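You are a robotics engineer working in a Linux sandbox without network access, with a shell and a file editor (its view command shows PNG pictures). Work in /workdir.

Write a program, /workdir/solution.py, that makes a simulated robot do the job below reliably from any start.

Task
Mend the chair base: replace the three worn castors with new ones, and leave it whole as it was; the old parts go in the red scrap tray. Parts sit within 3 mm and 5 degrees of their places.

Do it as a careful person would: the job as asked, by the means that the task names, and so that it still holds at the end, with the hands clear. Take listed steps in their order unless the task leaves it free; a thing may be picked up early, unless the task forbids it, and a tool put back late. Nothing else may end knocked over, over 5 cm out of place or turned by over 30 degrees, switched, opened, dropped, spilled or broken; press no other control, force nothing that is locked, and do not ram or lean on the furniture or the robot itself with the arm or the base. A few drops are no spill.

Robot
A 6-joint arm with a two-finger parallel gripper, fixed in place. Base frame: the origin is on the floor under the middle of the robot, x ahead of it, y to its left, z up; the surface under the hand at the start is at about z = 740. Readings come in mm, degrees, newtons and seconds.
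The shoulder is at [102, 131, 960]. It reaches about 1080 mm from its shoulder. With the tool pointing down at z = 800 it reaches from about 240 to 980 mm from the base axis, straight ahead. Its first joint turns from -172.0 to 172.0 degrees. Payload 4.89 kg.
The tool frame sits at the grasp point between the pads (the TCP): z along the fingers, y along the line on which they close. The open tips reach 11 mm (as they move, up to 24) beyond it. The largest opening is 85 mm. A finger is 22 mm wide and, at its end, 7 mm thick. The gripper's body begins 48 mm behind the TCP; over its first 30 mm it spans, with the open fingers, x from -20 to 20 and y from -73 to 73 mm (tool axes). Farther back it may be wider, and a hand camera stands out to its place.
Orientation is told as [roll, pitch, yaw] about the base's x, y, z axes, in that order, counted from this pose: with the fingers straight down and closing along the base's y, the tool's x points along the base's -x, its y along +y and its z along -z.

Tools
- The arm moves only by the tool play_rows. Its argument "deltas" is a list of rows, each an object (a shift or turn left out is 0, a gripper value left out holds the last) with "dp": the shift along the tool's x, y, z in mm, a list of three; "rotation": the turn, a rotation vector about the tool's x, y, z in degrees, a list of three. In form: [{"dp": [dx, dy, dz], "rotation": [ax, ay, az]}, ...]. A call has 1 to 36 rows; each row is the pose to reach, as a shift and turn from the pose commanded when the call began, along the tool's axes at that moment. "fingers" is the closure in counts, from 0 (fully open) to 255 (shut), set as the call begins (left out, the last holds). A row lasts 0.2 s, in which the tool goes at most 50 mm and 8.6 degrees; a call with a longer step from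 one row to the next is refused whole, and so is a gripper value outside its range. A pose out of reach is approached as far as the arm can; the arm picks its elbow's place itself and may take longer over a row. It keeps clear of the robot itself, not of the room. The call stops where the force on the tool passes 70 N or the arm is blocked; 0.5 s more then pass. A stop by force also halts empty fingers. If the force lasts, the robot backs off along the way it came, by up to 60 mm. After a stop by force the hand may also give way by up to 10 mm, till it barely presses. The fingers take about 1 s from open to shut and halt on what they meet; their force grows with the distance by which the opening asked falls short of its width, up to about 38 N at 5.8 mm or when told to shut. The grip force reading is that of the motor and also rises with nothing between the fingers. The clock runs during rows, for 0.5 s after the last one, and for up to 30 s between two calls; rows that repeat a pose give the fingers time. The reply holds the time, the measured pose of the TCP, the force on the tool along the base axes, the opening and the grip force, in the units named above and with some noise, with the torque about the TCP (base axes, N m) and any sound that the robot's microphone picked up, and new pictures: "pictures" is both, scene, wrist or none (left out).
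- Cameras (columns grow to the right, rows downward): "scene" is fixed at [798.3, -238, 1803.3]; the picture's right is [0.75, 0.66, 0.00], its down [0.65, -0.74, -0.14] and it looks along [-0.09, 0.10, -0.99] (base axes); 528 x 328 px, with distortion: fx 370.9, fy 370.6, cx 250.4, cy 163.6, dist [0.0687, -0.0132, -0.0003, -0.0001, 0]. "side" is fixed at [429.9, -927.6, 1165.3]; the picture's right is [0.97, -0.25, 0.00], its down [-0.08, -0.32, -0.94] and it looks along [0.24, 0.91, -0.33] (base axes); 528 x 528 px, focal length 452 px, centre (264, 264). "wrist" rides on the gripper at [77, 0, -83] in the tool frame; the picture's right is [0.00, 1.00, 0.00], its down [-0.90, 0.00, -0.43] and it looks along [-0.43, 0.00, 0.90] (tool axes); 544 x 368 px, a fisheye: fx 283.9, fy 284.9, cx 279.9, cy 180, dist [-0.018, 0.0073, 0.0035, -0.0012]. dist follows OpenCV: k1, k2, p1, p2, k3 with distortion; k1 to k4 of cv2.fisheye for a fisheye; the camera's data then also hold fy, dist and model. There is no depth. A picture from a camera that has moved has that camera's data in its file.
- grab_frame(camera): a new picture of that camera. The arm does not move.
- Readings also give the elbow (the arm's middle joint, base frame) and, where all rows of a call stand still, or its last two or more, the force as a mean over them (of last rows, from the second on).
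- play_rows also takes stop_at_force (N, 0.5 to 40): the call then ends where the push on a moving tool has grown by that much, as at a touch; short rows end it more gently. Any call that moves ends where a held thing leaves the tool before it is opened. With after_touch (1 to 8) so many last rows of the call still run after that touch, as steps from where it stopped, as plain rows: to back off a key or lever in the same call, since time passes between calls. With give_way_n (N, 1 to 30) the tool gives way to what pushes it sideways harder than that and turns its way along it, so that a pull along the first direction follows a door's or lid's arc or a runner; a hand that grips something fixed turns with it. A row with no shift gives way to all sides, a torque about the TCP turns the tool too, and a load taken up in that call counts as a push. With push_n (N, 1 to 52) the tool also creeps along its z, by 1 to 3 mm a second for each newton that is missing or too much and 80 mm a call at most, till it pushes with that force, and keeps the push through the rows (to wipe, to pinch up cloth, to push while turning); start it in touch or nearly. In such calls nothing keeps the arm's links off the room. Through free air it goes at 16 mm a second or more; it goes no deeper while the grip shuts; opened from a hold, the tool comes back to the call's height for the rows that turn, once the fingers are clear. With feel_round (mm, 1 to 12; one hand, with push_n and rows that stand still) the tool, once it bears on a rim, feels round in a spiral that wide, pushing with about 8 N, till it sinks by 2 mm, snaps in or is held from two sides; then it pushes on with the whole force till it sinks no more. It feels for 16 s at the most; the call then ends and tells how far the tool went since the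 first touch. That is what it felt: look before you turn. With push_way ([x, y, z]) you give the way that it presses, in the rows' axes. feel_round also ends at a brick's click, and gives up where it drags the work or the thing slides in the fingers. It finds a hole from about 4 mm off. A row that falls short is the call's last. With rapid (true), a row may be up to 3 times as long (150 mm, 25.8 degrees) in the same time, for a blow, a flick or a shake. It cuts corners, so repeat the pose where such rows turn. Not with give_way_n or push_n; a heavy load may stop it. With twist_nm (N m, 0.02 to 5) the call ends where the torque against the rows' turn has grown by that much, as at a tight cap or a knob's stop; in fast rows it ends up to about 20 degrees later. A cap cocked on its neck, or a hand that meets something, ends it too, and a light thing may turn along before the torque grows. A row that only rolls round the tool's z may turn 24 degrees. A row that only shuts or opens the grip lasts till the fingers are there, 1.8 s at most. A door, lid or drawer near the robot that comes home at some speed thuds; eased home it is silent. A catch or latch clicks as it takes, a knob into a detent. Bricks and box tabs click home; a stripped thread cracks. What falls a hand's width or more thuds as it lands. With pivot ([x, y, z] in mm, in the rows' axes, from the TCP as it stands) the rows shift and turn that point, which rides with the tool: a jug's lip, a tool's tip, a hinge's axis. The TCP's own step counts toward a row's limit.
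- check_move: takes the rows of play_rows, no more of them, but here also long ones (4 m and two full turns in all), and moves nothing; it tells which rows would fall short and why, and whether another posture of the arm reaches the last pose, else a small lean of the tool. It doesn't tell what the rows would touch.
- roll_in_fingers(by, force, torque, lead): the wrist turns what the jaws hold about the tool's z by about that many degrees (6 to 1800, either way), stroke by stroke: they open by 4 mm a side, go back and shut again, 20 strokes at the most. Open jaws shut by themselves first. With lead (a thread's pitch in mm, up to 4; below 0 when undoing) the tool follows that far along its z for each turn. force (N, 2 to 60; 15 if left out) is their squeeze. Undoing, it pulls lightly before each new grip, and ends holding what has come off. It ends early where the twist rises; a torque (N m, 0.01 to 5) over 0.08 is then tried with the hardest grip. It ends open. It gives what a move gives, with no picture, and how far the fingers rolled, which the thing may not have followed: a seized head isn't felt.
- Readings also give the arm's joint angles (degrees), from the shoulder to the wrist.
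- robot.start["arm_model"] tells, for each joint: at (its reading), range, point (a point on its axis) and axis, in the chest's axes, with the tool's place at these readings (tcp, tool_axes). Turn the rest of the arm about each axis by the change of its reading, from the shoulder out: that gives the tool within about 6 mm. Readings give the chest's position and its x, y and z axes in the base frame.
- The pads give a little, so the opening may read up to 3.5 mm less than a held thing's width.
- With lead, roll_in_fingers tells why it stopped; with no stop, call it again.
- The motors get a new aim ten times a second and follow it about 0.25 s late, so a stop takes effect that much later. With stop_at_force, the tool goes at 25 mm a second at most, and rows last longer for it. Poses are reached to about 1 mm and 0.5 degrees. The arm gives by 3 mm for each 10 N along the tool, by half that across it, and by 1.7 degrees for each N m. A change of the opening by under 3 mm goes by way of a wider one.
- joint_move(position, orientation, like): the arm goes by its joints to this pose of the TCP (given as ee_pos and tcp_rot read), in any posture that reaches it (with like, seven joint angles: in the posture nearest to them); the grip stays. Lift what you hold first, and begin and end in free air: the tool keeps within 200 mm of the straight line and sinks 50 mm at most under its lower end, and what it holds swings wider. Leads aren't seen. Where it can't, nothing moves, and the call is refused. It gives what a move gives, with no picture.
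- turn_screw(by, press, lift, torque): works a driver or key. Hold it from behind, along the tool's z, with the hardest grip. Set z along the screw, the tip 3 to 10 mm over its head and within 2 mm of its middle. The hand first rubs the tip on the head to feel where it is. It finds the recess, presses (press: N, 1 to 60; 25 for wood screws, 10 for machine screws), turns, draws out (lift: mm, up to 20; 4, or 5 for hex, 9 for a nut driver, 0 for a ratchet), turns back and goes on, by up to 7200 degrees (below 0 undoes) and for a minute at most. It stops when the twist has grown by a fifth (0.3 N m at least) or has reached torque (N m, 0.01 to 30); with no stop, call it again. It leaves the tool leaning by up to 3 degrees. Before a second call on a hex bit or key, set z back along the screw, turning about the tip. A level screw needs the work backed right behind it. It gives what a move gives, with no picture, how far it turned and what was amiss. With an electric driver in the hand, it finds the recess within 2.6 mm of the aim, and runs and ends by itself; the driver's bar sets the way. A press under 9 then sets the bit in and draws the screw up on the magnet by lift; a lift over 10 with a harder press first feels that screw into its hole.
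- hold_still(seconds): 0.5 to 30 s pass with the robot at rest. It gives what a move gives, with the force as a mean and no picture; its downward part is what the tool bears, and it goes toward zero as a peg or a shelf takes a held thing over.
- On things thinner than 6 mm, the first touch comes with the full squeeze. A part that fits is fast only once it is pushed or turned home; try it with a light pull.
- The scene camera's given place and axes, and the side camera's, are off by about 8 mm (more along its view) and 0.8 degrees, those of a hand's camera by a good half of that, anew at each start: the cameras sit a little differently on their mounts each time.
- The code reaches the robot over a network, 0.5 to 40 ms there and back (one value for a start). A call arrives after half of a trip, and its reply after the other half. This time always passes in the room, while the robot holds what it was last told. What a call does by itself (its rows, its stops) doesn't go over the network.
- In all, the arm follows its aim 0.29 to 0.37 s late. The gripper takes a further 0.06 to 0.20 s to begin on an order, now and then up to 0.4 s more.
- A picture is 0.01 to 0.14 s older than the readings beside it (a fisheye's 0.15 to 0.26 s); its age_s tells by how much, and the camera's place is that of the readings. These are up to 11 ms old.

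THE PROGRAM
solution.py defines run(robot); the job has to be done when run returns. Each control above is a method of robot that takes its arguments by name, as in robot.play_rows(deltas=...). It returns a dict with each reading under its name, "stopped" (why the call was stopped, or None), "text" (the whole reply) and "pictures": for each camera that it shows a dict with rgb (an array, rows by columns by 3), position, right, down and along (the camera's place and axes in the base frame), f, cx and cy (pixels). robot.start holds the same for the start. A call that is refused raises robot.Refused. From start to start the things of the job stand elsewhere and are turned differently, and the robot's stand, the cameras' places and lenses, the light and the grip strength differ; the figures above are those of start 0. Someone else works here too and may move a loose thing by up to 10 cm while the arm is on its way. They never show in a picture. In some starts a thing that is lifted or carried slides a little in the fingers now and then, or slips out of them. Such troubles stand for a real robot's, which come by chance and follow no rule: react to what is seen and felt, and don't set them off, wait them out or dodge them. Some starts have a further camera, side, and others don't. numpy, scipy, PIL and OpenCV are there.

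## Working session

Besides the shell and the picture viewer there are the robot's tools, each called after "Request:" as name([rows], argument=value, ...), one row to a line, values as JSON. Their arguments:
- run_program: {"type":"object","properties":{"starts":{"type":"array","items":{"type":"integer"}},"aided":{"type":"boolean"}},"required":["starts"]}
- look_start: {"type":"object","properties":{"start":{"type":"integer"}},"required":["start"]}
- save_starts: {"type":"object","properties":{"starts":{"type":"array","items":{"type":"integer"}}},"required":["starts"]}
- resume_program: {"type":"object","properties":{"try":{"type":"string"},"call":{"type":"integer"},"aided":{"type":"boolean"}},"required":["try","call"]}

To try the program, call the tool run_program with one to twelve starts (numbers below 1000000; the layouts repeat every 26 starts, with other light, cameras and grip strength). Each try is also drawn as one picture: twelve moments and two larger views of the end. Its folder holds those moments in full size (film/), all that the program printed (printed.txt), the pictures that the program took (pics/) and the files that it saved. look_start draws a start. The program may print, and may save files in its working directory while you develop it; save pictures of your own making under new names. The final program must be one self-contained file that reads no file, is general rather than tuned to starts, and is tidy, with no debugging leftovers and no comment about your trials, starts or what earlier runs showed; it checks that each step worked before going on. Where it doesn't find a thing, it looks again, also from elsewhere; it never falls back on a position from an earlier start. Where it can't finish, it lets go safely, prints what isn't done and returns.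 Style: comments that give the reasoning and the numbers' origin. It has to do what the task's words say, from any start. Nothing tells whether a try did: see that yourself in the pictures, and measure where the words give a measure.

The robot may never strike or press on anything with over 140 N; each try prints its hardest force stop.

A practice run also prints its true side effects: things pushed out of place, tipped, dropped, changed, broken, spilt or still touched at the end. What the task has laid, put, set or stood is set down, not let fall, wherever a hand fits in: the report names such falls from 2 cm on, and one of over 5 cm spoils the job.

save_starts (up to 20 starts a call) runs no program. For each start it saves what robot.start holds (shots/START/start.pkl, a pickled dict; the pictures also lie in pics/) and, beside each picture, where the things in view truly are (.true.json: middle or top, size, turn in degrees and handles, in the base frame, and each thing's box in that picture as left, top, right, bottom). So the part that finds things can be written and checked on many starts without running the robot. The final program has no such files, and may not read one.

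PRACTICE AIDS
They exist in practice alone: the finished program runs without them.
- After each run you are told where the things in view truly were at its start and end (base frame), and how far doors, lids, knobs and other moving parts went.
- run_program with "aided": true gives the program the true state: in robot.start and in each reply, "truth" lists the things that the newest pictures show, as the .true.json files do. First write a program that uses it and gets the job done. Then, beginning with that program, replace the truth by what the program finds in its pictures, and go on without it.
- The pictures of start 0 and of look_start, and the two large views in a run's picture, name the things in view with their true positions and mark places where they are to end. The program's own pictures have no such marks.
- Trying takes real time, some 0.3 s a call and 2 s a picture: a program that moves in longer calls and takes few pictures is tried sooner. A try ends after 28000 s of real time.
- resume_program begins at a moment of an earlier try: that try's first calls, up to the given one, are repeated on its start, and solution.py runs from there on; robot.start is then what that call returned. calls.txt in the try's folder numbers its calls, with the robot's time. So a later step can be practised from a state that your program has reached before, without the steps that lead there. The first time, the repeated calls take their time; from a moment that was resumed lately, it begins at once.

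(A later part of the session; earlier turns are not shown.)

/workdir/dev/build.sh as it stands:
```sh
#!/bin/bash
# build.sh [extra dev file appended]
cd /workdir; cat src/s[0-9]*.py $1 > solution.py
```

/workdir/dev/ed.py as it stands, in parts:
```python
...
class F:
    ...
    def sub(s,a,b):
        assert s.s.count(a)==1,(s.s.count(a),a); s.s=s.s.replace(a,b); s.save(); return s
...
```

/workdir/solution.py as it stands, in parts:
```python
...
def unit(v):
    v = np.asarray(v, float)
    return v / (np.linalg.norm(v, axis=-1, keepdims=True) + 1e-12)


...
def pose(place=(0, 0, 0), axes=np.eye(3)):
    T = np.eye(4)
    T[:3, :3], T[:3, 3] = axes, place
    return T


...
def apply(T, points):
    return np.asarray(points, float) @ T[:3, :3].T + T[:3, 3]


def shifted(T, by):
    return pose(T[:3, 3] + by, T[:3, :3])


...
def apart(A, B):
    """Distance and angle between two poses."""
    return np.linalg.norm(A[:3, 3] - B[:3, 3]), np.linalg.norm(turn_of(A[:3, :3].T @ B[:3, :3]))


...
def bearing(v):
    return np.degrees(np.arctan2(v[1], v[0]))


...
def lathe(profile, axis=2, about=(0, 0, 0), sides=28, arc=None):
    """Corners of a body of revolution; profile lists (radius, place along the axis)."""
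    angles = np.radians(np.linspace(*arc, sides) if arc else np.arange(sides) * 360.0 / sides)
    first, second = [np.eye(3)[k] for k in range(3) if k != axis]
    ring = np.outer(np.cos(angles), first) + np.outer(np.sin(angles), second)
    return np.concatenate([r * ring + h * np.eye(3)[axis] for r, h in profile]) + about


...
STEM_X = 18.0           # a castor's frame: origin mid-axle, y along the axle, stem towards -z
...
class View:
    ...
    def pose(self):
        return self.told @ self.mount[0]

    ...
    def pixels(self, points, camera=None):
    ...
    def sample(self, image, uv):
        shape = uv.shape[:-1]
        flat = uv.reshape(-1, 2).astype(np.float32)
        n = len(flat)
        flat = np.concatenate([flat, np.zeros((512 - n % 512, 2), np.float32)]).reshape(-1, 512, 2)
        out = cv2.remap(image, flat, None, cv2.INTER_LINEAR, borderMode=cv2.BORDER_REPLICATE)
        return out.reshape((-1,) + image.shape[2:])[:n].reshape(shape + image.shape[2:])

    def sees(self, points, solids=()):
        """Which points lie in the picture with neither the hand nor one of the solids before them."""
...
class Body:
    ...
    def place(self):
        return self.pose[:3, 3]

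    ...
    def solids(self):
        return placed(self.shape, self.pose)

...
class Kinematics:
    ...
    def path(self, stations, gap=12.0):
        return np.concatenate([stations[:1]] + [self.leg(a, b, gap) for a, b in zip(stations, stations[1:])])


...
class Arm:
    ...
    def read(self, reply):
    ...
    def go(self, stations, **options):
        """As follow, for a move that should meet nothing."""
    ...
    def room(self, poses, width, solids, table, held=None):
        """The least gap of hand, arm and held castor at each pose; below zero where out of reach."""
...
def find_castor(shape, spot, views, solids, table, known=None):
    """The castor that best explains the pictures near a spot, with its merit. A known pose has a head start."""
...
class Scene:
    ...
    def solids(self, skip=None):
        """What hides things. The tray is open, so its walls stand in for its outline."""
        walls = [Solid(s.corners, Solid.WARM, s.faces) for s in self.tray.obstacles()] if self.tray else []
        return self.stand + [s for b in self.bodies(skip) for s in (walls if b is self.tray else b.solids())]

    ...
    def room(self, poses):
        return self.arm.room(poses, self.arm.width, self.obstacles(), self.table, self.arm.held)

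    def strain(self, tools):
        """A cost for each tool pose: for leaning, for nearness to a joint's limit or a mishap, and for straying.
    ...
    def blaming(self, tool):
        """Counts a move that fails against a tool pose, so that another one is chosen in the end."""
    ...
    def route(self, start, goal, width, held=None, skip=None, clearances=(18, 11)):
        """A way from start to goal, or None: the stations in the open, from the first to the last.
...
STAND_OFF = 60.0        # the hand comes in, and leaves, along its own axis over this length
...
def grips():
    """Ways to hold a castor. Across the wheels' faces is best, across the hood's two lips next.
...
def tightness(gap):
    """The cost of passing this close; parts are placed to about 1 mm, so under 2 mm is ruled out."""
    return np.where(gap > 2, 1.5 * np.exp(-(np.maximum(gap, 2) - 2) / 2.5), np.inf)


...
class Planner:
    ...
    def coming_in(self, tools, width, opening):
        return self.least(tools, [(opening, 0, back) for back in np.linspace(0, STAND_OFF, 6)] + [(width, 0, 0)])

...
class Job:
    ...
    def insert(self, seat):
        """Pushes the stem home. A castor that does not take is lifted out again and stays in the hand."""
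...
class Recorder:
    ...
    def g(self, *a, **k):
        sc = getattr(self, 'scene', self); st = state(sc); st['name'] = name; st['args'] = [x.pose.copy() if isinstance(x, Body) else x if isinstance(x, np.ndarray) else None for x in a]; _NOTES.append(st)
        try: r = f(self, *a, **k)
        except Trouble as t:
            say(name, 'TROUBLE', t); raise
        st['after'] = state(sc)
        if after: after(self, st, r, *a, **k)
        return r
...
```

```bash
cd /workdir && cat src/s6_plan*
```

```text
# ---------------------------------------------------------------- planning

Grip = collections.namedtuple('Grip', 'tool width cost back angle', defaults=(0, 0))    # tool: in the castor's frame
Plan = collections.namedtuple('Plan', 'cost risk grip opening way_out target way_in')    # risk: the grasp's cost
Drag = collections.namedtuple('Drag', 'tool opening pull')
STAND_OFF = 60.0        # the hand comes in, and leaves, along its own axis over this length
HOVER = 50.0            # a carried castor pauses this far short of its place
LET_GO = 8              # the fingers open by this much to leave a castor
SURE = 0.9              # grips that cost less than this hold a castor steadily enough to fit it
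AWKWARD = 1.8           # rather than by a grasp that costs more, a castor is first dragged into the open
# Ways to lay a castor down: axes, height, and a cost that grows as the stem points less downwards.
LYING = ([(lying(tilt, 0), height, cost) for (tilt, height), cost in zip(RESTS.items(), (0, 0.3, 1, 1.5))]
         + [(lying(0, 0, lean), CASTOR_WIDTH / 2, 0.6) for lean in (90, -90)])


@functools.lru_cache(maxsize=None)
def grips():
    """Ways to hold a castor. Across the wheels' faces is best, across the hood's two lips next.

    Across the treads or on the stem it may swivel, but those grips let the hand into tight corners.
    """
    pinches = [(Y, 0 * Z, 46, 10, (0, 7, 14, 21), 0.0), (X, -3 * Z, 60, 10, (0, 6, 11), 0.55)]
    rims = np.concatenate([s.corners for s in DRUM])
    for angle in range(0, 180, 15):
        across = turn(angle * Y) @ X
        low, high = (rims @ across).min(), (rims @ across).max()
        pinches += [(across, across * (low + high) / 2 + y * Y, 2 * round((high - low) / 2), 15, (0, 10), 1.0)
                    for y in (-19, 0, 19)]
        pinches += [(heading(angle), STEM_TIP + 10 * Z, 11, 15, (5, 16), 1.2)]
    found = []
    for closing, middle, width, step, backs, cost in pinches:
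        first = unit(np.cross(closing, Y if abs(closing[1]) < 0.9 else X))
        for angle, side, back in itertools.product(range(0, 360, step), (1, -1), backs):
            along = turn(angle * closing) @ first
            tool = pose(middle - back * along, np.column_stack([np.cross(side * closing, along), side * closing, along]))
            # The pads, 22 mm wide and reaching 17 mm beyond the TCP, must cover part of a wheel.
            if abs(middle[1] + (14 - back) * along[1] * (middle[1] * along[1] < 0)) < 20:
                found.append(Grip(tool, width, cost + 0.3 * (back / 14) ** 2, back, angle))
    gaps = [clearance(carried(g.tool[None], hand_balls(g.width + 8)), CASTOR_BULK)[0] for g in found]
    return [grip for grip, gap in zip(found, gaps) if gap > 1.5]


def tightness(gap):
    """The cost of passing this close; parts are placed to about 1 mm, so under 2 mm is ruled out."""
    return np.where(gap > 2, 1.5 * np.exp(-(np.maximum(gap, 2) - 2) / 2.5), np.inf)


def hides_stem(grip, camera):
    """The cost of a grip in which the hand camera cannot see the stem, and so misjudges a swivel."""
    eye = (grip.tool @ camera)[:3, 3]
    return 0.5 * np.isfinite(first_hit(BLACK_PARTS, eye, unit(STEM_TIP + 6 * Z - eye)[None])[0])


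def fits_after(poses, grip_of, ways):
    """For castors resting in the tray (in its frame): whether the second can be brought in after the first.

    Seen from above, one that lies there is a 55 x 46 mm block, 59 mm high, with a stem that reaches
    55 mm from the axle. It is given 3 mm all round, on a map of 3 mm cells.
    """
    columns, rows = np.arange(-144, 145, 3), np.arange(-69, 70, 3)
    cells = box(columns, rows, [0])
    taken, swept = np.zeros((2, len(poses), len(cells)), np.float32)
    for k, (T, grip, way) in enumerate(zip(poses, grip_of, ways)):
        local = (cells - T[:3, 3]) @ turn(bearing(T[:3, 0]) * Z)
        taken[k] = ((abs(local[:, :2] - (2, 0)) < (30.5, 26)).all(1) | (abs(local[:, :2] - (40, 0)) < (18, 12)).all(1))
        hand = apply(T @ grip.tool, hand_balls(grip.width + LET_GO)[:, :3])
        both = np.concatenate([hand, apply(T, CASTOR_SKIN)])
        points = np.concatenate([both + far * way for far in (0, 15, 30, 45)] + [hand - 15 * (T @ grip.tool)[:3, 2]])
        points = points[(points[:, 2] < TRAY_FLOOR + 61) & (abs(points[:, :2]) < TRAY[:2]).all(1)]
        column, row = np.round((points[:, :2] - cells[0, :2]) / 3).astype(int).T
        swept[k, column * len(rows) + row] = 1
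    return taken @ swept.T == 0


class Planner:
    """Chooses how to take a castor and where to bring it. Targets are castor poses with costs.

    For the castor in the hand, grip is the one by which it is held, and only the landing is left to choose.
    """

    def __init__(self, scene, castor, grip=None):
        self.scene, self.castor = scene, castor
        self.obstacles = scene.obstacles(castor)
        self.grip = grip
        self.grasps = None if grip is None else [(grip.cost, grip, None)]

    def least(self, tools, moves):
        """The least gap of the hand over the moves, each a width, a rise and a way back along its axis."""
        gaps = np.full(len(tools), FAR)
        for width, rise, back in moves:
            ok = np.flatnonzero(gaps > 1)
            if len(ok):
                poses = pose(rise * Z) @ tools[ok] @ pose(-back * Z)
                gaps[ok] = np.minimum(gaps[ok], self.scene.arm.room(poses, width, self.obstacles, self.scene.table))
        return gaps

    def off_table(self, tools, width):
        """Which of the poses point downwards and keep the hand off the table: a quick first test."""
        ok = np.flatnonzero(tools[:, 2, 2] < -0.29)
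        return ok[lowest(tools[ok], hand_balls(width)) > self.scene.table + 3]

    def coming_in(self, tools, width, opening):
        return self.least(tools, [(opening, 0, back) for back in np.linspace(0, STAND_OFF, 6)] + [(width, 0, 0)])

    def castor_gaps(self, poses, but_floor=False, more=()):
        """The castor's gap at each pose. The tray's floor is no obstacle to what is to rest on it."""
        floor = self.scene.table + TRAY_FLOOR + 1 if but_floor else 0
        solids = [s for s in self.obstacles if s.high[2] > floor]
        return clearance(carried(poses, balls(CASTOR_SKIN, 0)), [*solids, *more])

    def sliding_gaps(self, poses):
        """The same for a castor moved along the ground. The tray counts whole, or its thin walls would be missed."""
        tray = [] if self.scene.in_tray(self.castor.place) else self.scene.tray.solids()
        return self.castor_gaps(poses, True, tray)

    def free_grasps(self):
        """The grips that the hand can get to, each with its cost and the opening to come in with."""
        if self.grasps is None:
            self.grasps = []
            for width in {grip.width for grip in grips()}:
                family = [grip for grip in grips() if grip.width == width]
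                tools = self.castor.pose @ np.array([grip.tool for grip in family])
                costs = np.tile(self.scene.strain(tools) + [grip.cost for grip in family], (2, 1))
                # A wide opening forgives more, a narrow one needs less room.
                for row, more, penalty in ((0, 9, 0.2), (1, 20, 0)):
                    ok = np.isfinite(costs[0])
                    costs[row, ~ok] = np.inf
                    costs[row, ok] += penalty + tightness(self.coming_in(tools[ok], width, width + more))
                self.grasps += [(cost.min(), grip, width + (9, 20)[cost.argmin()])
                                for cost, grip in zip(costs.T, family) if np.isfinite(cost.min())]
        return self.grasps

    def way_out(self, tool, grip):
        """Stations on which the held castor comes free: up, back, or first sideways from under a leg."""
        if self.grip is not None:
            return [self.scene.arm.aim]
        if self.scene.seat_of(self.castor) is not None:
            # The stem begins inside its socket, so only the hand's room counts.
            free = self.least(tool[None], [(grip.width, rise, 0) for rise in (15, 30, 45)])[0] > 2
            return [shifted(tool, 45 * Z)] if free else None
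        lifted = shifted(tool, 3 * Z)
        ways = [[shifted(tool, 50 * Z)]] + [[lifted, shifted(lifted, 55 * unit(rise * Z - tool[:3, 2]))] for rise in (1, 0)]
        ways += [[lifted, shifted(lifted, far * heading(a)), shifted(lifted, far * heading(a) + 50 * Z)]
                 for far in (15, 30, 55) for a in range(0, 360, 30)]
        best = (1.0, None)
        for way in ways:
            path = self.scene.arm.kinematics.path([tool] + way, gap=6)
            gaps = self.sliding_gaps(path @ inverse(grip.tool))
            # It may begin in touch with something, but has to come away from it.
            gone = np.linalg.norm(path[:, :3, 3] - tool[:3, 3], axis=1)
            spare = (gaps - np.minimum(gaps[0] - 4 + 0.15 * gone, 0)).min()
            if spare > best[0]:
                spare = min(spare, self.least(path, [(grip.width, 0, 0)]).min() - 0.5)
                best = max(best, (spare, way), key=lambda pair: pair[0])
            if best[0] > 3.5:
                break
        return best[1]

    def setting_down(self, poses, grip):
        """For each target: the least gap in bringing the castor there and leaving, and the way it comes from.

        It comes straight down, or else along the hand's own axis, which gets it under a leg.
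        """
        tools = poses @ grip.tool
        gaps = self.coming_in(tools, grip.width, grip.width + LET_GO)
        ways = np.tile(Z, (len(poses), 1))
        ok = np.flatnonzero(gaps > 2)
        if len(ok):
            down = self.least(tools[ok], [(grip.width, rise, 0) for rise in (15, 30, 45, 60)])
            slant = np.full(len(ok), FAR)
            for far in range(12, 61, 8):
                down = np.minimum(down, 2 + self.castor_gaps(pose((far + 18) * Z) @ poses[ok]))
                slant = np.minimum(slant, self.castor_gaps(tools[ok] @ pose(-far * Z) @ inverse(grip.tool), True))
            # A stem has to go in upright.
            slanted = (slant > down) & (down < np.minimum(gaps[ok], 6)) & (poses[ok, 2, 2] < 0.99)
            gaps[ok] = np.minimum(gaps[ok], np.where(slanted, slant, down))
            ways[ok[slanted]] = -tools[ok[slanted], :3, 2]
        return gaps, ways

    def landing(self, grip, targets, limit=np.inf):
        """The cost, pose and way in of the best target that this grip can bring a castor to."""
        poses, costs = targets
        tools = poses @ grip.tool
        ok = self.off_table(tools, grip.width + LET_GO)
        best = (limit, None, None)
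        if len(ok) == 0:
            return best
        poses, tools = poses[ok], tools[ok]
        costs = costs[ok] + self.scene.strain(tools) + 0.02 * self.scene.effort(tools)
        order = np.argsort(costs)
        for first in range(0, min(len(order), 400), 25):
            some = order[first:first + 25]
            some = some[costs[some] < best[0] - 0.1]
            if len(some) == 0:
                break
            gaps, ways = self.setting_down(poses[some], grip)
            total = costs[some] + tightness(gaps)
            if total.min() < best[0]:
                best = (total.min(), poses[some[total.argmin()]], ways[total.argmin()])
        return best

    def plan(self, targets, extra=lambda grip: 0.0):
        """The cheapest grasp from which the castor gets to one of the targets; None if there is none."""
        poses, costs = targets
        order = np.argsort(costs)
        # The cheapest target of each attitude and height tells what a grip may achieve at best.
        kinds = order[np.unique(poses[order, 2].round(2) + 0.0, axis=0, return_index=True)[1]]
        options = []
        for cost, grip, opening in self.free_grasps():
            tools = poses[kinds] @ grip.tool
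            more = (costs[kinds] + leaning(tools))[self.off_table(tools, grip.width + LET_GO)].min(initial=np.inf)
            options.append((cost + extra(grip) + more, cost + extra(grip), grip, opening))
        best = Plan(np.inf, *[None] * 6)
        for count, (at_best, cost, grip, opening) in enumerate(sorted(options, key=lambda option: option[0])):
            # The longer the search has gone on, the more a further option has to promise.
            if at_best >= best.cost - 0.01 * count:
                break
            more, target, way_in = self.landing(grip, targets, best.cost - cost)
            way_out = None if target is None else self.way_out(self.castor.pose @ grip.tool, grip)
            if way_out and self.scene.route(way_out[-1], shifted(target, HOVER * way_in) @ grip.tool, grip.width,
                                            inverse(grip.tool), self.castor):
                best = Plan(cost + more, cost - extra(grip), grip, opening, way_out, target, way_in)
        return best if best.grip else None

    def free_seats(self):
        taken = [self.scene.seat_of(c) for c in self.scene.castors if c is not self.castor]
        seats = [seat for seat in self.scene.seats if not any(seat is other for other in taken)]
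        return np.array(seats).reshape(-1, 4, 4), np.zeros(len(seats))

    def resting(self, places, costs, yaws, rests, gap):
        """Targets: the castor at rest on each place in each attitude, where nothing is within gap of it."""
        turned = np.array([pose(height * Z, turn(yaw * Z) @ axes) for axes, height, _ in rests for yaw in yaws])
        poses = (np.array([pose(p) for p in places]).reshape(-1, 1, 4, 4) @ turned).reshape(-1, 4, 4)
        costs = np.add.outer(costs, np.repeat([cost for *_, cost in rests], len(yaws))).ravel()
        gaps = self.castor_gaps(poses, True) - gap
        return poses[gaps > 0], costs[gaps > 0] + 0.5 * np.exp(-gaps[gaps > 0] / 4)

    def tray_places(self, rests, raised=0):
        tray = self.scene.tray
        places = box(np.arange(-102, 103, 8.5), np.arange(-32, 33, 8), [TRAY_FLOOR + raised])
        return self.resting(apply(tray.pose, places), np.zeros(len(places)),
                            bearing(tray.pose[:3, 0]) + np.arange(0, 360, 22.5), rests, 2.5)

    def packed(self, to_come):
        """Places on the tray's floor, stem down. Those that leave most choice to the castors to come cost least."""
        tray = self.scene.tray
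        poses, costs = self.tray_places(LYING[:1])
        # How easily the hand gets to each place is judged with a few grips across the faces.
        samples = [Grip(pose(axes=turn(angle * Y) @ turn(side * Z) @ Arm.DOWN) @ pose(-21 * Z), 46, 0)
                   for angle in (40, 20, 0, 70) for side in (0, 180)]
        ease, easiest, ways = np.zeros(len(poses)), np.zeros(len(poses), int), np.zeros((len(poses), 3))
        for k, grip in enumerate(samples):
            cost = costs + self.scene.strain(poses @ grip.tool)
            todo = np.flatnonzero(np.exp(-cost) > 2 * ease + 0.01)
            if len(todo):
                gaps, way = self.setting_down(poses[todo], grip)
                new = np.exp(-cost[todo] - tightness(gaps))
                better, todo = new > ease[todo], todo[new > ease[todo]]
                ease[todo], easiest[todo], ways[todo] = new[better], k, way[better]
        ok = ease > 0
        if to_come == 0 or not ok.any():
            return poses[ok], costs[ok]
        # then[i, j] weighs place j once i is taken; the sum over all sequels measures the choice left.
        then = ease[ok].astype(np.float32) * fits_after(
            inverse(tray.pose) @ poses[ok], [samples[k] for k in easiest[ok]], ways[ok] @ tray.pose[:3, :3])
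        choice = then.sum(1) + 1e-3
        if to_come > 1:
            choice = 1e-3 * choice + ((then @ then.T) * then).sum(1)
        return poses[ok], costs[ok] - 0.5 * np.log(choice / choice.max())

    def table_places(self):
        """Open places on the table, within easy reach, from which a castor can be taken anew."""
        places = self.scene.bare
        gaps = np.min([s.distance(places + height * Z) for s in self.obstacles for height in (20, 80, 140)], axis=0)
        reach = np.linalg.norm(places[:, :2], axis=1)
        costs = (np.maximum(95 - gaps, 0) / 30 + np.maximum(abs(reach - 620) - 130, 0) / 100
                 + np.linalg.norm(places - self.castor.place, axis=1) / 600)
        chosen = []
        for k in np.argsort(costs):
            if len(chosen) < 12 and all(np.linalg.norm(places[k] - places[other]) > 60 for other in chosen):
                chosen.append(k)
        rests = LYING
        if self.grip is not None:
            # Failing all else, it is let down just as it hangs in the upright hand.
            axes = Arm.DOWN @ self.grip.tool[:3, :3].T
            rests = rests + [(axes, -(CASTOR_SKIN @ axes[2]).min(), 5)]
        return self.resting(places[chosen], costs[chosen], np.arange(0, 360, 30), rests, 10)

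    def stopovers(self):
        """Places on the table for a new castor, with the cost of getting it from there into a socket.

        That is judged with a sample of the grips. One that only gets it onto its stem end leaves a
        further grasp and an easy landing to do, which come to about 2.
        """
        poses, costs = self.table_places()
        onward, seats = np.full(len(poses), 6.0), self.free_seats()
        stem_down = np.array([pose((self.scene.table + height) * Z, axes) for axes, height, _ in LYING[:2]])
        for grip in [g for g in grips() if (g.back in (6, 7) and g.angle % 20 == 0) or (g.back == 10 and g.angle % 30 == 0)]:
            tools = stem_down @ grip.tool
            cost = 2 + leaning(tools)[self.off_table(tools, grip.width + LET_GO)].min(initial=np.inf)
            if grip.cost < SURE:
                cost = min(cost, hides_stem(grip, self.scene.arm.camera) + self.landing(grip, seats)[0])
            ok = np.flatnonzero(grip.cost + cost < onward - 0.1)
            ok = ok[self.off_table(poses[ok] @ grip.tool, grip.width + 20)]
            if len(ok):
                total = grip.cost + cost + self.scene.strain(poses[ok] @ grip.tool)
                ok, total = ok[total < onward[ok] - 0.1], total[total < onward[ok] - 0.1]
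                moves = [(grip.width + 20, 0, back) for back in (0, STAND_OFF)]
                onward[ok] = np.minimum(onward[ok], total + tightness(self.least(poses[ok] @ grip.tool, moves)))
        return poses, costs + onward

    def openness(self, poses):
        """How well the hand gets at a castor in each pose: by the free grips, and by the room above it."""
        above = np.stack([balls(poses[:, :3, 3] + height * Z, 35) for height in (45, 85, 125)], 1)
        total = np.full(len(poses), 0.01)
        lifts = np.min([self.castor_gaps(pose(rise * Z) @ poses) for rise in (20, 40)], axis=0) > 0
        for grip in [g for g in grips() if g.back in (6, 14, 16) and g.angle % 30 == 0]:
            ok = self.off_table(poses @ grip.tool, grip.width + 12)
            if len(ok):
                tools = poses[ok] @ grip.tool
                gaps = self.least(tools, [(grip.width + 12, 0, 0), (grip.width + 12, 0, STAND_OFF)])
                total[ok] += np.exp(-2.5 * grip.cost - self.scene.strain(tools) - tightness(gaps - 2)) * (0.3 + lifts[ok])
        return np.log(total) + clearance(above, self.obstacles) / 12

    def nips(self, tools):
        """The poses centred on what lies between their pads, each with an opening, a cost and the hand's gap.

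        The cost is for pads that would close on a slope, or on two spots that are not opposite.
        """
        castor, rows = self.castor, np.arange(len(tools))
        x, y, z, _ = np.moveaxis(carried(np.linalg.inv(tools) @ castor.pose, balls(CASTOR_SKIN, 0)), -1, 0)
        # The middle of a pad, and all that a finger passes on its way in.
        on, by = (abs(x) < 8) & (z < 15) & (z > -12), (abs(x) < 14) & (z < 26)
        a, b = np.where(on, y, -99).argmax(1), np.where(on, y, 99).argmin(1)
        high, low = np.where(by, y, -99).max(1), np.where(by, y, 99).min(1)
        width, slope = y[rows, a] - y[rows, b], np.maximum(high - y[rows, a], y[rows, b] - low)
        skew = np.hypot(x[rows, a] - x[rows, b], z[rows, a] - z[rows, b]) / np.maximum(width, 1)
        tools = tools.copy()
        tools[:, :3, 3] += tools[:, :3, 1] * (high + low)[:, None] / 2
        openings = 4 * np.ceil((high - low + 6) / 4)
        costs = np.where(on.any(1) & (width > 9) & (openings < OPEN), (slope / 3) ** 2 + skew, np.inf)
        costs[costs < 3] += self.scene.strain(tools)[costs < 3]
        gaps = np.full(len(tools), -FAR)
        for opening in np.unique(openings[costs < 4]):
            some = (costs < 4) & (openings == opening)
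            past = clearance(carried(inverse(castor.pose) @ tools[some], hand_balls(opening)), CASTOR_BULK)
            gaps[some] = np.minimum(self.coming_in(tools[some], max(opening - 16, 8), opening), 2 * past + 1)
        return tools, openings, costs, gaps

    def pinches(self):
        """Ways to nip the castor anyhow, good enough to drag it: 200 random ones, each improved by trial."""
        def merits(found):
            return 0.5 * np.minimum(found[3], 5) - found[2]

        roll, lean, side, back = self.scene.chance.uniform(0, (360, 1, 360, 14), (8000, 4)).T
        tools = np.tile(np.eye(4), (len(roll), 1, 1))
        tools[:, :3, :3] = Rotation.from_euler('zyz', np.c_[roll, 180 - 72 * lean ** 0.5, side], True).as_matrix()
        tools[:, :3, 3] = apply(self.castor.pose, self.scene.chance.choice(CASTOR_SKIN, len(tools)))
        tools[:, :3, 3] -= back[:, None] * tools[:, :3, 2]
        found = self.nips(tools)
        found = [values[np.argsort(-merits(found))[:200]] for values in found]
        for spread in np.linspace(4, 1, 30):
            steps = self.scene.chance.normal(0, spread, (len(found[0]), 6)) * (1, 1, 1, 2, 2, 2)
            tried = self.nips(np.array([nudged(T, step) for T, step in zip(found[0], steps)]))
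            better = merits(tried) > merits(found)
            for values, new in zip(found, tried):
                values[better] = new[better]
        return [values[found[3] > 2] for values in found[:3]]

    def drag(self, stuck):
        """The pinch and straight pull that get the castor furthest into the open; None if nothing helps.

        For a castor that is stuck any gain is worth it, and it may nudge loose things aside by 12 mm.
        Else the gain has to outweigh the pinch's own cost.
        """
        castor, scene = self.castor, self.scene
        tools, openings, costs = self.pinches()
        touching = self.sliding_gaps(castor.pose[None])[0] - 2
        firm = scene.base.obstacles() + (scene.tray.obstacles()[1:] if scene.in_tray(castor.place) else [])
        # It stays 50 mm from the table's rim, or as far as it is now.
        rim = max(scene.top.distance(castor.place) + 1, -50)
        options = []
        for angle in range(0, 360, 15):
            gaps, nudge = np.full(len(tools), FAR), 0
            for far in range(8, 129, 8):
                move = pose(far * heading(angle))
                after = move @ castor.pose
                for opening in np.unique(openings[gaps > 2]):
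                    some = (gaps > 2) & (openings == opening)
                    gaps[some] = np.minimum(gaps[some], self.least(move @ tools[some], [(opening, 0, 0)]))
                # It may begin in touch with something, but has to come away from it.
                allowed = min(touching + 0.05 * far, 0)
                nudge = max(nudge, allowed - self.sliding_gaps(after[None])[0])
                if ((gaps <= 2).all() or nudge > 12 * stuck or scene.top.distance(after[:3, 3]) > rim
                        or clearance(carried(after[None], balls(CASTOR_SKIN, 0)), firm)[0] < allowed):
                    break
                total = costs + tightness(gaps) + far / 100 + nudge / 5
                options.append((total.min(), total.argmin(), move))
        if not options:
            return None
        costs, chosen, moves = map(np.array, zip(*options))
        gains = self.openness(moves @ castor.pose) - self.openness(castor.pose[None])
        for k in np.argsort(costs - gains)[:40]:
            tool, opening = tools[chosen[k]], openings[chosen[k]]
            if (gains[k] > (0.2 if stuck else 1 + costs[k]) and self.coming_in(moves[[k]] @ tool, opening, opening)[0] > 2
                    and scene.route(scene.arm.aim, tool @ pose(-STAND_OFF * Z), opening)):
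                return Drag(tool, opening, moves[k, :3, 3])
        return None
```

```bash
cd /workdir && cat src/s7_job*; cat dev/wrap.py
```

```text
# ---------------------------------------------------------------- the job

class Job:
    """Takes one castor after the other to where it belongs, and looks again after anything unexpected."""

    def __init__(self, robot):
        self.arm = Arm(robot)
        self.scene = Scene(self.arm)
        self.grip = None        # the grip last taken, as it was planned
        self.refits = 0
        self.dead_ends = []     # places from which no way was found to move a castor
        self.laid = []          # which way up castors were laid on the table since the last one was fitted
        self.stale = True       # whether things may lie otherwise than they were last seen

    @property
    def holding(self):
        """The grip on the castor in the hand, as last measured; None for an empty hand."""
        return None if self.arm.held is None else self.grip._replace(tool=inverse(self.arm.held))

    def tool_for(self, T):
        return T @ inverse(self.arm.held)

    # ------------------------------------------------------------ moves

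    def grasp(self, castor, tool, opening, views, width, within):
        """Closes the hand on a castor, and makes sure that the fingers stop at about the width."""
        arm, scene = self.arm, self.scene
        spot = apply(inverse(castor.pose), tool[:3, 3])
        arm.fingers(opening)
        with scene.blaming(tool):
            scene.travel(tool @ pose(-STAND_OFF * Z))
        if views:
            scene.confirm(castor, views)
        # The hand keeps its planned axes, for which its room was checked.
        tool = pose(apply(castor.pose, spot), tool[:3, :3])
        outside = tool @ pose(-STAND_OFF * Z)
        try:
            arm.go([outside, tool], speed=25, guard=5)
            arm.settle(tool)
            arm.fingers(0)
            if abs(arm.width - width) > within:
                raise Trouble(f'the fingers closed to {arm.width:.0f} mm, not to {width:.0f} mm')
        except Trouble:
            scene.mishaps.append(tool)
            arm.fingers(opening)
            arm.follow([outside], speed=25, guard=10)
            raise
        return tool

    def take(self, castor, plan, views):
        """Grasps a castor and brings it clear of its socket or of whatever lies round it."""
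        arm, scene, grip = self.arm, self.scene, plan.grip
        planned = castor.pose @ grip.tool
        # The faces are flat; round the treads, the width changes with the hood's ends.
        tool = self.grasp(castor, planned, plan.opening, views, grip.width, 4 if grip.cost < SURE else 6)
        seated = scene.seat_of(castor) is not None
        scene.castors.remove(castor)
        scene.taken, self.grip = castor, grip
        # The pads have centred it and turned it square to themselves.
        arm.held, arm.held_width = inverse(grip.tool), arm.width
        # A stem leaves its socket at about 10 N, and the fingers hold 35 N.
        if not arm.follow([T @ inverse(planned) @ arm.aim for T in plan.way_out], speed=25, guard=28 if seated else 10):
            scene.mishaps.append(tool)
            arm.follow([tool], speed=25, guard=10)
            self.let_go()
            raise Trouble('a castor did not come free')

    def drag(self, castor, drag, views):
        """Nips a castor that no good grip gets at, and pulls it along the table into the open."""
        arm = self.arm
        # Any width from the stem's up will do.
        self.grasp(castor, drag.tool, drag.opening, views, 46, 39)
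        start = arm.pose[:3, 3]
        # A castor slides at under 1 N, and 1 mm of lift takes off what the closing fingers pressed on it.
        if not arm.follow([shifted(arm.aim, Z), shifted(arm.aim, Z + drag.pull)], speed=20, guard=8):
            self.scene.mishaps.append(drag.tool)
        castor.pose = shifted(castor.pose, (arm.pose[:3, 3] - start) * (1, 1, 0))
        arm.fingers(drag.opening)
        arm.follow([arm.aim @ pose(-STAND_OFF * Z)], speed=25, guard=8)

    def let_go(self, lies_at=None):
        """Opens a little and backs away along the hand's axis."""
        arm, castor = self.arm, self.scene.taken
        castor.pose = arm.pose @ arm.held if lies_at is None else lies_at
        self.scene.castors.append(castor)
        arm.held = None
        arm.fingers(self.grip.width + LET_GO)
        arm.follow([arm.aim @ pose(-STAND_OFF * Z)], speed=25, guard=8)

    def deliver(self, target, way_in):
        """Brings the held castor to its target. One that has slid too far for that stays in the hand."""
        arm, scene = self.arm, self.scene
        hover, to_tray = shifted(target, HOVER * way_in), scene.in_tray(target[:3, 3])

        def approach(*poses):
            with scene.blaming(self.tool_for(target)):
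                scene.travel(*map(self.tool_for, poses))

        if to_tray:
            approach(*(shifted(hover, far * way_in) for far in (50, 25, 0)))
            scene.confirm_tray()
        approach(hover)
        scene.measure_held()
        gaps, ways = Planner(scene, scene.taken).setting_down(target[None], self.holding)
        if gaps[0] < 1 or np.isinf(scene.strain(self.tool_for(target)[None])[0]):
            scene.mishaps.append(self.tool_for(target))
            return
        approach(shifted(target, HOVER * ways[0]))
        if scene.seat_of(Body(target, NEW_SHAPE)) is not None:
            self.insert(target)
        else:
            self.set_down(target, ways[0])
            if to_tray:
                scene.measure(scene.taken)
            else:
                self.laid.append(target[2, :3])

    def set_down(self, target, way_in):
        """Lowers the castor until it touches, and leaves it there."""
        arm, scene = self.arm, self.scene
        hover = arm.aim
        touched = not (arm.follow([self.tool_for(shifted(target, 6 * way_in / way_in[2]))], speed=25, guard=4)
                       and arm.follow([self.tool_for(shifted(target, way_in)), self.tool_for(shifted(target, -10 * Z))],
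                                      speed=8, guard=2.5))
        if (arm.pose @ arm.held)[2, 3] > target[2, 3] + 12:
            # It may have slid down between the fingers.
            scene.measure_held()
        raised = apply(target, CASTOR_SKIN)[:, 2].min() > scene.table + TRAY_FLOOR + 5
        if (arm.pose @ arm.held)[2, 3] > target[2, 3] + 12 or not (touched or raised):
            scene.mishaps.append(self.tool_for(target))
            arm.follow([hover], speed=25, guard=10)
            raise Trouble('a castor did not meet the ground where it should')
        self.let_go()

    def insert(self, seat):
        """Pushes the stem home. A castor that does not take is lifted out again and stays in the hand."""
        arm = self.arm
        hover, above = arm.aim, self.tool_for(shifted(seat, (STEM_DEPTH + 6) * Z))
        arm.sounds.clear()
        if arm.follow([above], speed=25, guard=6):
            arm.settle(above)
            # The aim lies 5 mm beyond the seat, for the arm's give under the 14 N.
            arm.follow([shifted(arm.aim, -(STEM_DEPTH + 11) * Z)], speed=8, guard=14)
            if 'snap' not in arm.sounds:
                arm.feel_in(16)
            if 'snap' in arm.sounds and self.stays():
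                self.laid.clear()
                return self.let_go(seat)
        self.scene.mishaps.append(self.tool_for(seat))
        # Each failure makes this grip less trusted, until the castor is laid down and taken anew.
        self.grip = self.grip._replace(cost=self.grip.cost + 0.45)
        arm.go([shifted(arm.aim, (hover[2, 3] - arm.aim[2, 3]) * Z)], speed=25, guard=38)

    def stays(self):
        """A light pull of 3 N, a third of what draws a stem out, in steps that add 3 N at most."""
        arm = self.arm
        height = arm.pose[2, 3]
        while arm.force[2] > -3 and arm.pose[2, 3] < height + 4:
            arm.play([shifted(arm.aim, max(0.5, 0.15 * arm.force[2]) * Z)] * 2)
        return arm.force[2] <= -3

    # ------------------------------------------------------------ choices

    def plan_worn(self, castor, to_come):
        """Onto the tray's floor if there is room, else as low over it as can be, else aside to be taken anew."""
        planner = Planner(self.scene, castor, self.holding)
        # A grip that may swivel is only for a castor which lies so that no other gets at it.
        unsure = np.inf if self.scene.seat_of(castor) is not None else 0 if self.holding else 3
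        for targets in [lambda: planner.packed(to_come), lambda: planner.tray_places(LYING),
                        *(functools.partial(planner.tray_places, LYING[:2], raised) for raised in (14, 28, 42)),
                        planner.table_places]:
            plan = planner.plan(targets(), lambda grip: (
                0.6 * hides_stem(grip, self.arm.camera) if grip.cost < SURE else unsure))
            if plan:
                return plan
        return None

    def plan_new(self, castor):
        """Straight into a socket if that goes well, else by way of an open place on the table."""
        planner = Planner(self.scene, castor, self.holding)
        plans = [planner.plan(planner.free_seats(), lambda grip: (
            hides_stem(grip, self.arm.camera) if grip.cost < SURE else np.inf))]
        if plans[0] is None or plans[0].cost > 1.8:
            poses, costs = planner.stopovers()
            # Each time that a castor has been laid down one way up, that way is trusted less.
            costs += 0.5 * sum(poses[:, 2, :3] @ up > 0.98 for up in self.laid)
            plans.append(planner.plan((poses, costs), lambda grip: 0.6))
        return min(filter(None, plans), key=lambda plan: plan.cost, default=None)

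    def most_urgent(self, loose):
        """The new castor to take next: one that is stuck, that filled sockets would fence in, or that is easy."""
        def cost(castor):
            plan = self.plan_new(castor)
            if plan is None:
                return -np.inf
            now, later = Planner(self.scene, castor), Planner(self.scene, castor)
            later.obstacles += [s for seat in later.free_seats()[0] for s in placed(CASTOR_BULK, seat)]
            now, later = (min([cost for cost, *_ in planner.free_grasps()], default=5) for planner in (now, later))
            return plan.cost - 5 * (later - now)

        return min(loose, key=cost) if len(loose) > 1 else loose[0]

    def choose(self, castors):
        """The one to move next: the worn first, then the loose new ones, then any that sits askew."""
        scene = self.scene
        worn = [c for c in castors if c.worn and not scene.in_tray(c.place)]
        loose = [c for c in castors if not c.worn and scene.seat_of(c) is None]
        askew = [c for c in castors if not c.worn and c not in loose and not scene.sits_well(c)]
        if worn:
            return min(worn, key=lambda c: np.linalg.norm(c.place - scene.tray.place))
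        if loose and sum(scene.seat_of(c) is not None for c in scene.castors) < len(scene.seats):
            return self.most_urgent(loose)
        if askew and self.refits < 2:
            self.refits += 1
            return askew[0]
        return None

    def untried(self, most):
        """The castors for which no way was found on at most so many occasions."""
        return [c for c in self.scene.castors if sum(np.linalg.norm(c.place - p) < 15 for p in self.dead_ends) <= most]

    def step(self):
        """Moves one castor; False if there is none left to move."""
        scene = self.scene
        if self.holding:
            castor = scene.taken
            castor.pose = self.arm.pose @ self.arm.held
        else:
            # One that is stuck waits until the others are out of its way, and then gets three more tries.
            castor = self.choose(self.untried(0)) or self.choose(self.untried(3))
            if castor is None:
                return False
        views = [] if self.holding or scene.seat_of(castor) is not None else scene.measure(castor)
        to_come = sum(c.worn and c is not castor and not scene.in_tray(c.place) for c in scene.castors)
        plan = self.plan_worn(castor, to_come) if castor.worn else self.plan_new(castor)
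        if views and (plan is None or plan.risk > AWKWARD) and (drag := Planner(scene, castor).drag(plan is None)):
            self.drag(castor, drag, views)
        elif plan:
            if not self.holding:
                self.take(castor, plan, views)
            self.deliver(plan.target, plan.way_in)
        else:
            self.dead_ends.append(castor.place)
            raise Trouble('no way was found to move a castor')
        return True

    def work(self):
        """Goes on until a fresh look finds nothing left to do, or too much has gone wrong."""
        fresh, troubles = False, 0
        for _ in range(60):
            try:
                if self.stale:
                    self.scene.take_stock()
                    fresh, self.stale = True, False
                if self.step():
                    fresh = False
                elif fresh:
                    return
                else:
                    self.stale = True
            except Trouble as trouble:
                print(f'Looking again: {trouble}.')
                self.stale, troubles = True, troubles + 1
                if troubles > 14:
                    return

    def put_aside(self):
        """Empties the hand over an open place on the table, or failing that just where it is."""
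        arm, scene = self.arm, self.scene
        scene.taken.pose = arm.pose @ arm.held
        planner = Planner(scene, scene.taken, self.holding)
        plan = planner.plan(planner.table_places())
        with contextlib.suppress(Trouble):
            if plan:
                scene.travel(self.tool_for(shifted(plan.target, HOVER * Z)))
        with contextlib.suppress(Trouble):
            arm.follow([shifted(arm.aim, (scene.table - arm.aim[2, 3]) * Z)], speed=20, guard=3)
        if self.holding:
            self.let_go()

    def finish(self):
        """Leaves the hand empty and clear, and tells what is not done."""
        arm, scene = self.arm, self.scene
        try:
            if self.holding:
                self.put_aside()
            if arm.aim[2, 3] < scene.table + 200:
                scene.travel(*(shifted(arm.aim, rise * Z) for rise in (200, 120, 60)))
        except Trouble as trouble:
            print(f'The hand may not be clear: {trouble}.')
        fitted_count = sum(not c.worn and scene.sits_well(c) for c in scene.castors)
        scrapped = sum(c.worn and scene.in_tray(c.place) for c in scene.castors) if scene.tray else 0
        if fitted_count < 5:
            print(f'Not done: {5 - fitted_count} of the five sockets lack a sound castor that sits well.')
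        if scrapped < 3:
            print(f'Not done: {3 - scrapped} of the three worn castors are not in the scrap tray.')
        if fitted_count == 5 and scrapped == 3:
            print('Done: the base has five sound castors, and the three worn ones lie in the scrap tray.')


def run(robot):
    job = Job(robot)
    try:
        job.work()
    finally:
        job.finish()


import pickle, time, traceback
np.set_printoptions(precision=1, suppress=True, linewidth=160)
_LOG, _NOTES, _T0, _OUT = [], [], time.time(), open('trace.txt', 'w')
def say(*a): print('[%d %.0fs]' % (len(_LOG) - 1, time.time() - _T0), *a, file=_OUT, flush=True)
def tell(T):
    R = T[:3, :3]; return '%s yaw %.1f tilt %.1f lean %.1f' % ((T[:3, 3] - 17 * R[:, 2]).round(1), bearing(R[:, 0]), np.degrees(np.arccos(np.clip(R[2, 2], -1, 1))), np.degrees(np.arcsin(np.clip(R[2, 1], -1, 1))))
def near(T):
    c = T[:3, 3] - 17 * T[:3, 2]
    ts = [t for t in (_LOG[-1].get('truth') or []) if 'castor' in t['name'] and 'rack' not in t['name'] and 'centre' in t]
    if not ts: return ''
    t = min(ts, key=lambda t: np.linalg.norm(t['centre'] - c)); return '| true d=%s yaw %s tilt %s' % (c - t['centre'], t.get('yaw'), t.get('tilt'))
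class Recorder:
    def __init__(s, robot):
        s.r = robot; s.start = robot.start; s.Refused = robot.Refused; _LOG.append(robot.start)
    def __getattr__(s, name):
        def call(**kw):
            d = getattr(s.r, name)(**kw); d = dict(d); d['asked'] = (name, kw); _LOG.append(d)
            if 'feel_round' in kw: say('   FEEL', [l for l in d['text'].splitlines() if not l.startswith(('t:','ee_','tcp','joint','elbow','chest','grip','grasp','wrist','ft_'))])
            if d.get('stopped') or d.get('heard'): say('   stop:', 'guard' if 'as much as was asked' in str(d.get('stopped')) else d.get('stopped'), '| heard', d.get('heard'), 'at', d.get('ee_pos'), 'F', d.get('ft_force'), 'w', d.get('grip_width'))
            return d
        return call
def state(sc):
    b = lambda x: None if x is None else x.pose.copy()
    return dict(call=len(_LOG) - 1, base=b(sc.base), tray=b(sc.tray), rack=b(sc.rack), castors=[(c.pose.copy(), c.worn) for c in sc.castors], seats=list(sc.seats), bare=sc.bare,
                top=None if sc.top is None else sc.top.corners, mishaps=list(sc.mishaps), taken=sc.taken and sc.taken.worn, mount=sc.arm.mount[0].copy(), held=sc.arm.held, tool=sc.arm.pose, aim=sc.arm.aim, width=sc.arm.width)
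def hook(cls, name, after=None):
    f = getattr(cls, name)
    def g(self, *a, **k):
        sc = getattr(self, 'scene', self); st = state(sc); st['name'] = name; st['args'] = [x.pose.copy() if isinstance(x, Body) else x if isinstance(x, np.ndarray) else None for x in a]; _NOTES.append(st)
        try: r = f(self, *a, **k)
        except Trouble as t:
            say(name, 'TROUBLE', t); raise
        st['after'] = state(sc)
        if after: after(self, st, r, *a, **k)
        return r
    setattr(cls, name, g)
def _loose(sc, st, r, *a):
    say('stock: base', sc.base.place, 'mount', sc.arm.mount[0][:3, 3], 'tray', sc.tray.place, 'top', sc.top.low[:2], sc.top.high[:2], 'rack', sc.rack and sc.rack.place, 'bare', len(sc.bare))
    for c in sc.castors:
        if sc.seat_of(c) is None: say('   ', 'worn' if c.worn else 'new', tell(c.pose))
    say('    seated', [('W' if c.worn else 'N') + '%.1f/%.1f' % apart(c.pose, sc.seat_of(c)) for c in sc.castors if sc.seat_of(c) is not None])
def _lean(T): return np.degrees(np.arccos(-T[2, 2]))
def _plan(j, st, p, c, *a):
    say('plan', c.place, 'none' if p is None else 'c%.1f r%.1f g%.1f w%d/%s lean %.0f>%.0f out%d tilt>%.0f' % (p.cost, p.risk, p.grip.cost, p.grip.width, p.opening, _lean(c.pose @ p.grip.tool), _lean(p.target @ p.grip.tool), len(p.way_out), np.degrees(np.arccos(min(p.target[2, 2], 1)))))
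def _held(sc, st, r):
    c = sc.taken
    D = sc.arm.held @ inverse(st['held']); say('in hand: shift', sc.arm.held[:3, 3] - st['held'][:3, 3], 'turn', turn_of(D[:3, :3]), 'tip', apply(sc.arm.held, STEM_TIP) - apply(st['held'], STEM_TIP), tell(c.pose), near(c.pose))
hook(Scene, 'take_stock', _loose); hook(Scene, 'find_loose'); hook(Job, 'plan_new', _plan); hook(Job, 'plan_worn', _plan); hook(Job, 'deliver'); hook(Job, 'stays', lambda j, st, r: say('stays', r, j.arm.force)); hook(Scene, 'measure_held', _held); hook(Scene, 'confirm_tray')
hook(Scene, 'measure', lambda sc, st, r, c: say('measured', len(r), tell(c.pose), near(c.pose)))
hook(Scene, 'confirm', lambda sc, st, r, c, v: say('confirmed', tell(c.pose), near(c.pose)))
hook(Job, 'take', lambda j, st, r, c, p, v: say('taken', 'worn' if c.worn else 'new', 'c%.1f g%.1f' % (p.cost, p.grip.cost), 'w', j.arm.width, 'lean %.0f' % _lean(j.arm.pose)))
hook(Job, 'let_go', lambda j, st, r, *a: say('let go', tell(st['tool'] @ st['held'])))
hook(Job, 'drag', lambda j, st, r, c, d, v: say('dragged', d.pull, 'open', d.opening, 'lean %.0f' % _lean(d.tool), 'expect', tell(c.pose))); hook(Job, 'insert'); hook(Job, 'set_down')
for _n in ('check_seats',):
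    if hasattr(Scene, _n): hook(Scene, _n)
_run = run
def run(robot):
    try: _run(Recorder(robot))
    except Exception: say(traceback.format_exc()); print(traceback.format_exc()[-600:])
    finally:
        say('end, robot time', [d['t'] for d in _LOG if 't' in d][-1], 'pictures', sum(bool(d.get('pictures')) for d in _LOG))
        pickle.dump(_LOG, open('log.pkl', 'wb')); pickle.dump(_NOTES, open('notes.pkl', 'wb'))
```

```bash
cd /workdir && cp -r src src_bak6 && cat dev/ed.py && awk 'length > 120 {print FILENAME": "FNR": "length}' src/*.py && cat dev/tr.sh
```

```text
import sys
class F:
    def __init__(s,name):
        import glob
        s.p=(glob.glob(f'/workdir/src/{name}*.py') or [f'/workdir/dev/{name}.py'])[0]; s.s=open(s.p).read()
    def sub(s,a,b):
        assert s.s.count(a)==1,(s.s.count(a),a); s.s=s.s.replace(a,b); s.save(); return s
    def cut(s,a,b,new):
        i=s.s.index(a); j=s.s.index(b,i) if b else len(s.s); s.s=s.s[:i]+new+s.s[j:]; s.save(); return s
    def save(s): open(s.p,'w').write(s.s)
src/s4_find.py: 268: 124
src/s4_find.py: 339: 122
src/s5_scene.py: 240: 125
src/s5_scene.py: 353: 121
src/s6_plan.py: 37: 121
src/s6_plan.py: 144: 124
src/s6_plan.py: 300: 125
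src/s6_plan.py: 324: 122
src/s6_plan.py: 407: 122
#!/bin/bash
for r in "$@"; do echo "== $r"; grep -v "stop: guard | heard None" /workdir/runs/$r/trace.txt | grep -v "heard pop" | cut -c1-230; done
```

```bash
cd /workdir && cat > /tmp/e1.py <<'EOF'
import sys
sys.path.insert(0,'/workdir/dev')
from ed import F
F('s0').sub('''import collections
import contextlib
''','''"""Mends an upturned five-legged chair base: three worn castors out and into the red tray, three new ones in.

The cameras give no depth, so every part is a set of convex solids whose outline is fitted to the
edges in several pictures from the hand camera. The same solids serve to check grips and ways.

1. Survey: find the base, the tray, the rack and all castors, and note how each castor sits, since
   its successor has to face the same way.
2. Pull each worn (grey) castor straight out of its socket and set it down in the tray.
3. Measure each new (black) castor from close by, take it, and push its stem home until it snaps
   and bears a light pull. One that lies badly is first dragged into the open or laid down anew.
4. Look at everything again. The job ends only when a fresh look finds nothing left to do; such a
   look also follows any slip, unexpected touch or thing that is no longer where it was.
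"""
import collections
import contextlib
''')
F('s4').sub('''    marks = apply(castor.pose, np.concatenate([lathe([(25, -3.5), (25, 3.5)], axis=1, sides=12, arc=(25, 170)),
                                               lathe([(5.6, -40), (5.6, -47), (5.6, -54)], about=(STEM_X, 0, 0), sides=6)]))
''','''    thread = lathe([(25, -3.5), (25, 3.5)], axis=1, sides=12, arc=(25, 170))
    stem = lathe([(5.6, -40), (5.6, -47), (5.6, -54)], about=(STEM_X, 0, 0), sides=6)
    marks = apply(castor.pose, np.concatenate([thread, stem]))
''').sub('''    shades = np.concatenate([(v.sample(v.rgb, v.pixels(points[v.sees(points, others)])) / v.white).max(1) for v in views])
''','''    shades = np.concatenate([v.sample(v.rgb, v.pixels(points[v.sees(points, others)])) / v.white for v in views]).max(1)
''')
F('s5').sub('''        for angle in far_side + np.sort((bearing(self.base.pose[:3, 0]) + 36 + turned - far_side + 72 * np.arange(5)) % 360):
''','''        angles = bearing(self.base.pose[:3, 0]) + 36 + turned + 72 * np.arange(5)
        # The round begins and ends on the far side, so that the last joint need not unwind on the way.
        for angle in far_side + np.sort((angles - far_side) % 360):
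''').sub('''                worth, castor = find_castor(shape, spot, near, self.solids(), self.table) if len(near) > 2 else (0, None)
                if worth < 0.7:
''','''                worth, castor = 0, None
                if len(near) > 2:
                    worth, castor = find_castor(shape, spot, near, self.solids(), self.table)
                if worth < 0.7:
''').sub('''        for goal in goals:
            way = self.route(arm.aim, goal, arm.width, arm.held, clearances=(18, 11, 6))
''','''        for goal in goals:
            # A small correction goes straight there, which may be the only way in a tight place.
            if max(apart(arm.aim, goal)) < 10 and self.room(arm.kinematics.path([arm.aim, goal], gap=3)).min() > 3:
                with self.blaming(goal):
                    return arm.go([goal], speed=25, guard=10)
            way = self.route(arm.aim, goal, arm.width, arm.held, clearances=(18, 11, 6))
''')
F('s6').sub('''            tool = pose(middle - back * along, np.column_stack([np.cross(side * closing, along), side * closing, along]))
''','''            y = side * closing
            tool = pose(middle - back * along, np.column_stack([np.cross(y, along), y, along]))
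''').sub('''        ways = [[shifted(tool, 50 * Z)]] + [[lifted, shifted(lifted, 55 * unit(rise * Z - tool[:3, 2]))] for rise in (1, 0)]
''','''        ways = [[shifted(tool, 50 * Z)]]
        ways += [[lifted, shifted(lifted, 55 * unit(rise * Z - tool[:3, 2]))] for rise in (1, 0)]
''').sub('''        for grip in [g for g in grips() if (g.back in (6, 7) and g.angle % 20 == 0) or (g.back == 10 and g.angle % 30 == 0)]:
''','''        sample = [g for g in grips() if (g.back in (6, 7) and g.angle % 20 == 0) or (g.back == 10 and g.angle % 30 == 0)]
        for grip in sample:
'''.replace('''        sample = [g for g in grips() if (g.back in (6, 7) and g.angle % 20 == 0) or (g.back == 10 and g.angle % 30 == 0)]
''','''        sample = [g for g in grips()
                  if (g.back in (6, 7) and g.angle % 20 == 0) or (g.back == 10 and g.angle % 30 == 0)]
''')).sub('''                total[ok] += np.exp(-2.5 * grip.cost - self.scene.strain(tools) - tightness(gaps - 2)) * (0.3 + lifts[ok])
''','''                cost = 2.5 * grip.cost + self.scene.strain(tools) + tightness(gaps - 2)
                total[ok] += np.exp(-cost) * (0.3 + lifts[ok])
''').sub('''            if (gains[k] > (0.2 if stuck else 1 + costs[k]) and self.coming_in(moves[[k]] @ tool, opening, opening)[0] > 2
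                    and scene.route(scene.arm.aim, tool @ pose(-STAND_OFF * Z), opening)):
''','''            if (gains[k] > (0.2 if stuck else 1 + costs[k])
                    and self.coming_in(moves[[k]] @ tool, opening, opening)[0] > 2
                    and scene.route(scene.arm.aim, tool @ pose(-STAND_OFF * Z), opening)):
''')
F('s7').sub('''            except Trouble as trouble:
                print(f'Looking again: {trouble}.')
''','''            except (Trouble, ValueError, IndexError) as trouble:
                # Pictures in which all of a thing is hidden leave nothing to compute with; they are taken anew too.
                print(f'Looking again: {trouble}.')
''')
EOF
python3 /tmp/e1.py && awk 'length > 120 {print FILENAME": "FNR": "length}' src/*.py; dev/build.sh && python3 -c "import ast;ast.parse(open('solution.py').read())" && cat > /tmp/unused.py <<'EOF'
import ast,collections,re
s=open('/workdir/solution.py').read(); t=ast.parse(s)
names=collections.Counter(re.findall(r'[A-Za-z_]\w*', re.sub(r'#.*','',s)))
for n in ast.walk(t):
    if isinstance(n,(ast.FunctionDef,ast.ClassDef)) and names[n.name]<2: print('unused',n.name)
    if isinstance(n,ast.Name) and isinstance(n.ctx,ast.Store) and names[n.id]<2: print('unused var',n.id,n.lineno)
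    if isinstance(n,ast.Attribute) and isinstance(n.ctx,ast.Store) and names[n.attr]<2: print('unused attr',n.attr,n.lineno)
    if isinstance(n,ast.FunctionDef):
        body=collections.Counter(x.id for x in ast.walk(n) if isinstance(x,ast.Name) and isinstance(x.ctx,ast.Load))
        for a in n.args.args:
            if a.arg not in body and a.arg!='self': print('unused arg',n.name,a.arg)
        for x in ast.walk(n):
            if isinstance(x,ast.Name) and isinstance(x.ctx,ast.Store) and x.id not in body and x.id!='_': print('unused local',n.name,x.id)
EOF
python3 /tmp/unused.py; grep -n "self.squeeze\|arm.squeeze\|thud\|'pop'" solution.py
```

```text
unused local deliver arm
unused attr squeeze 671
671:        self.squeeze = float(reply['grasp_force'])
674:                        for word in ('snap', 'pop', 'thud') if word in line]
```

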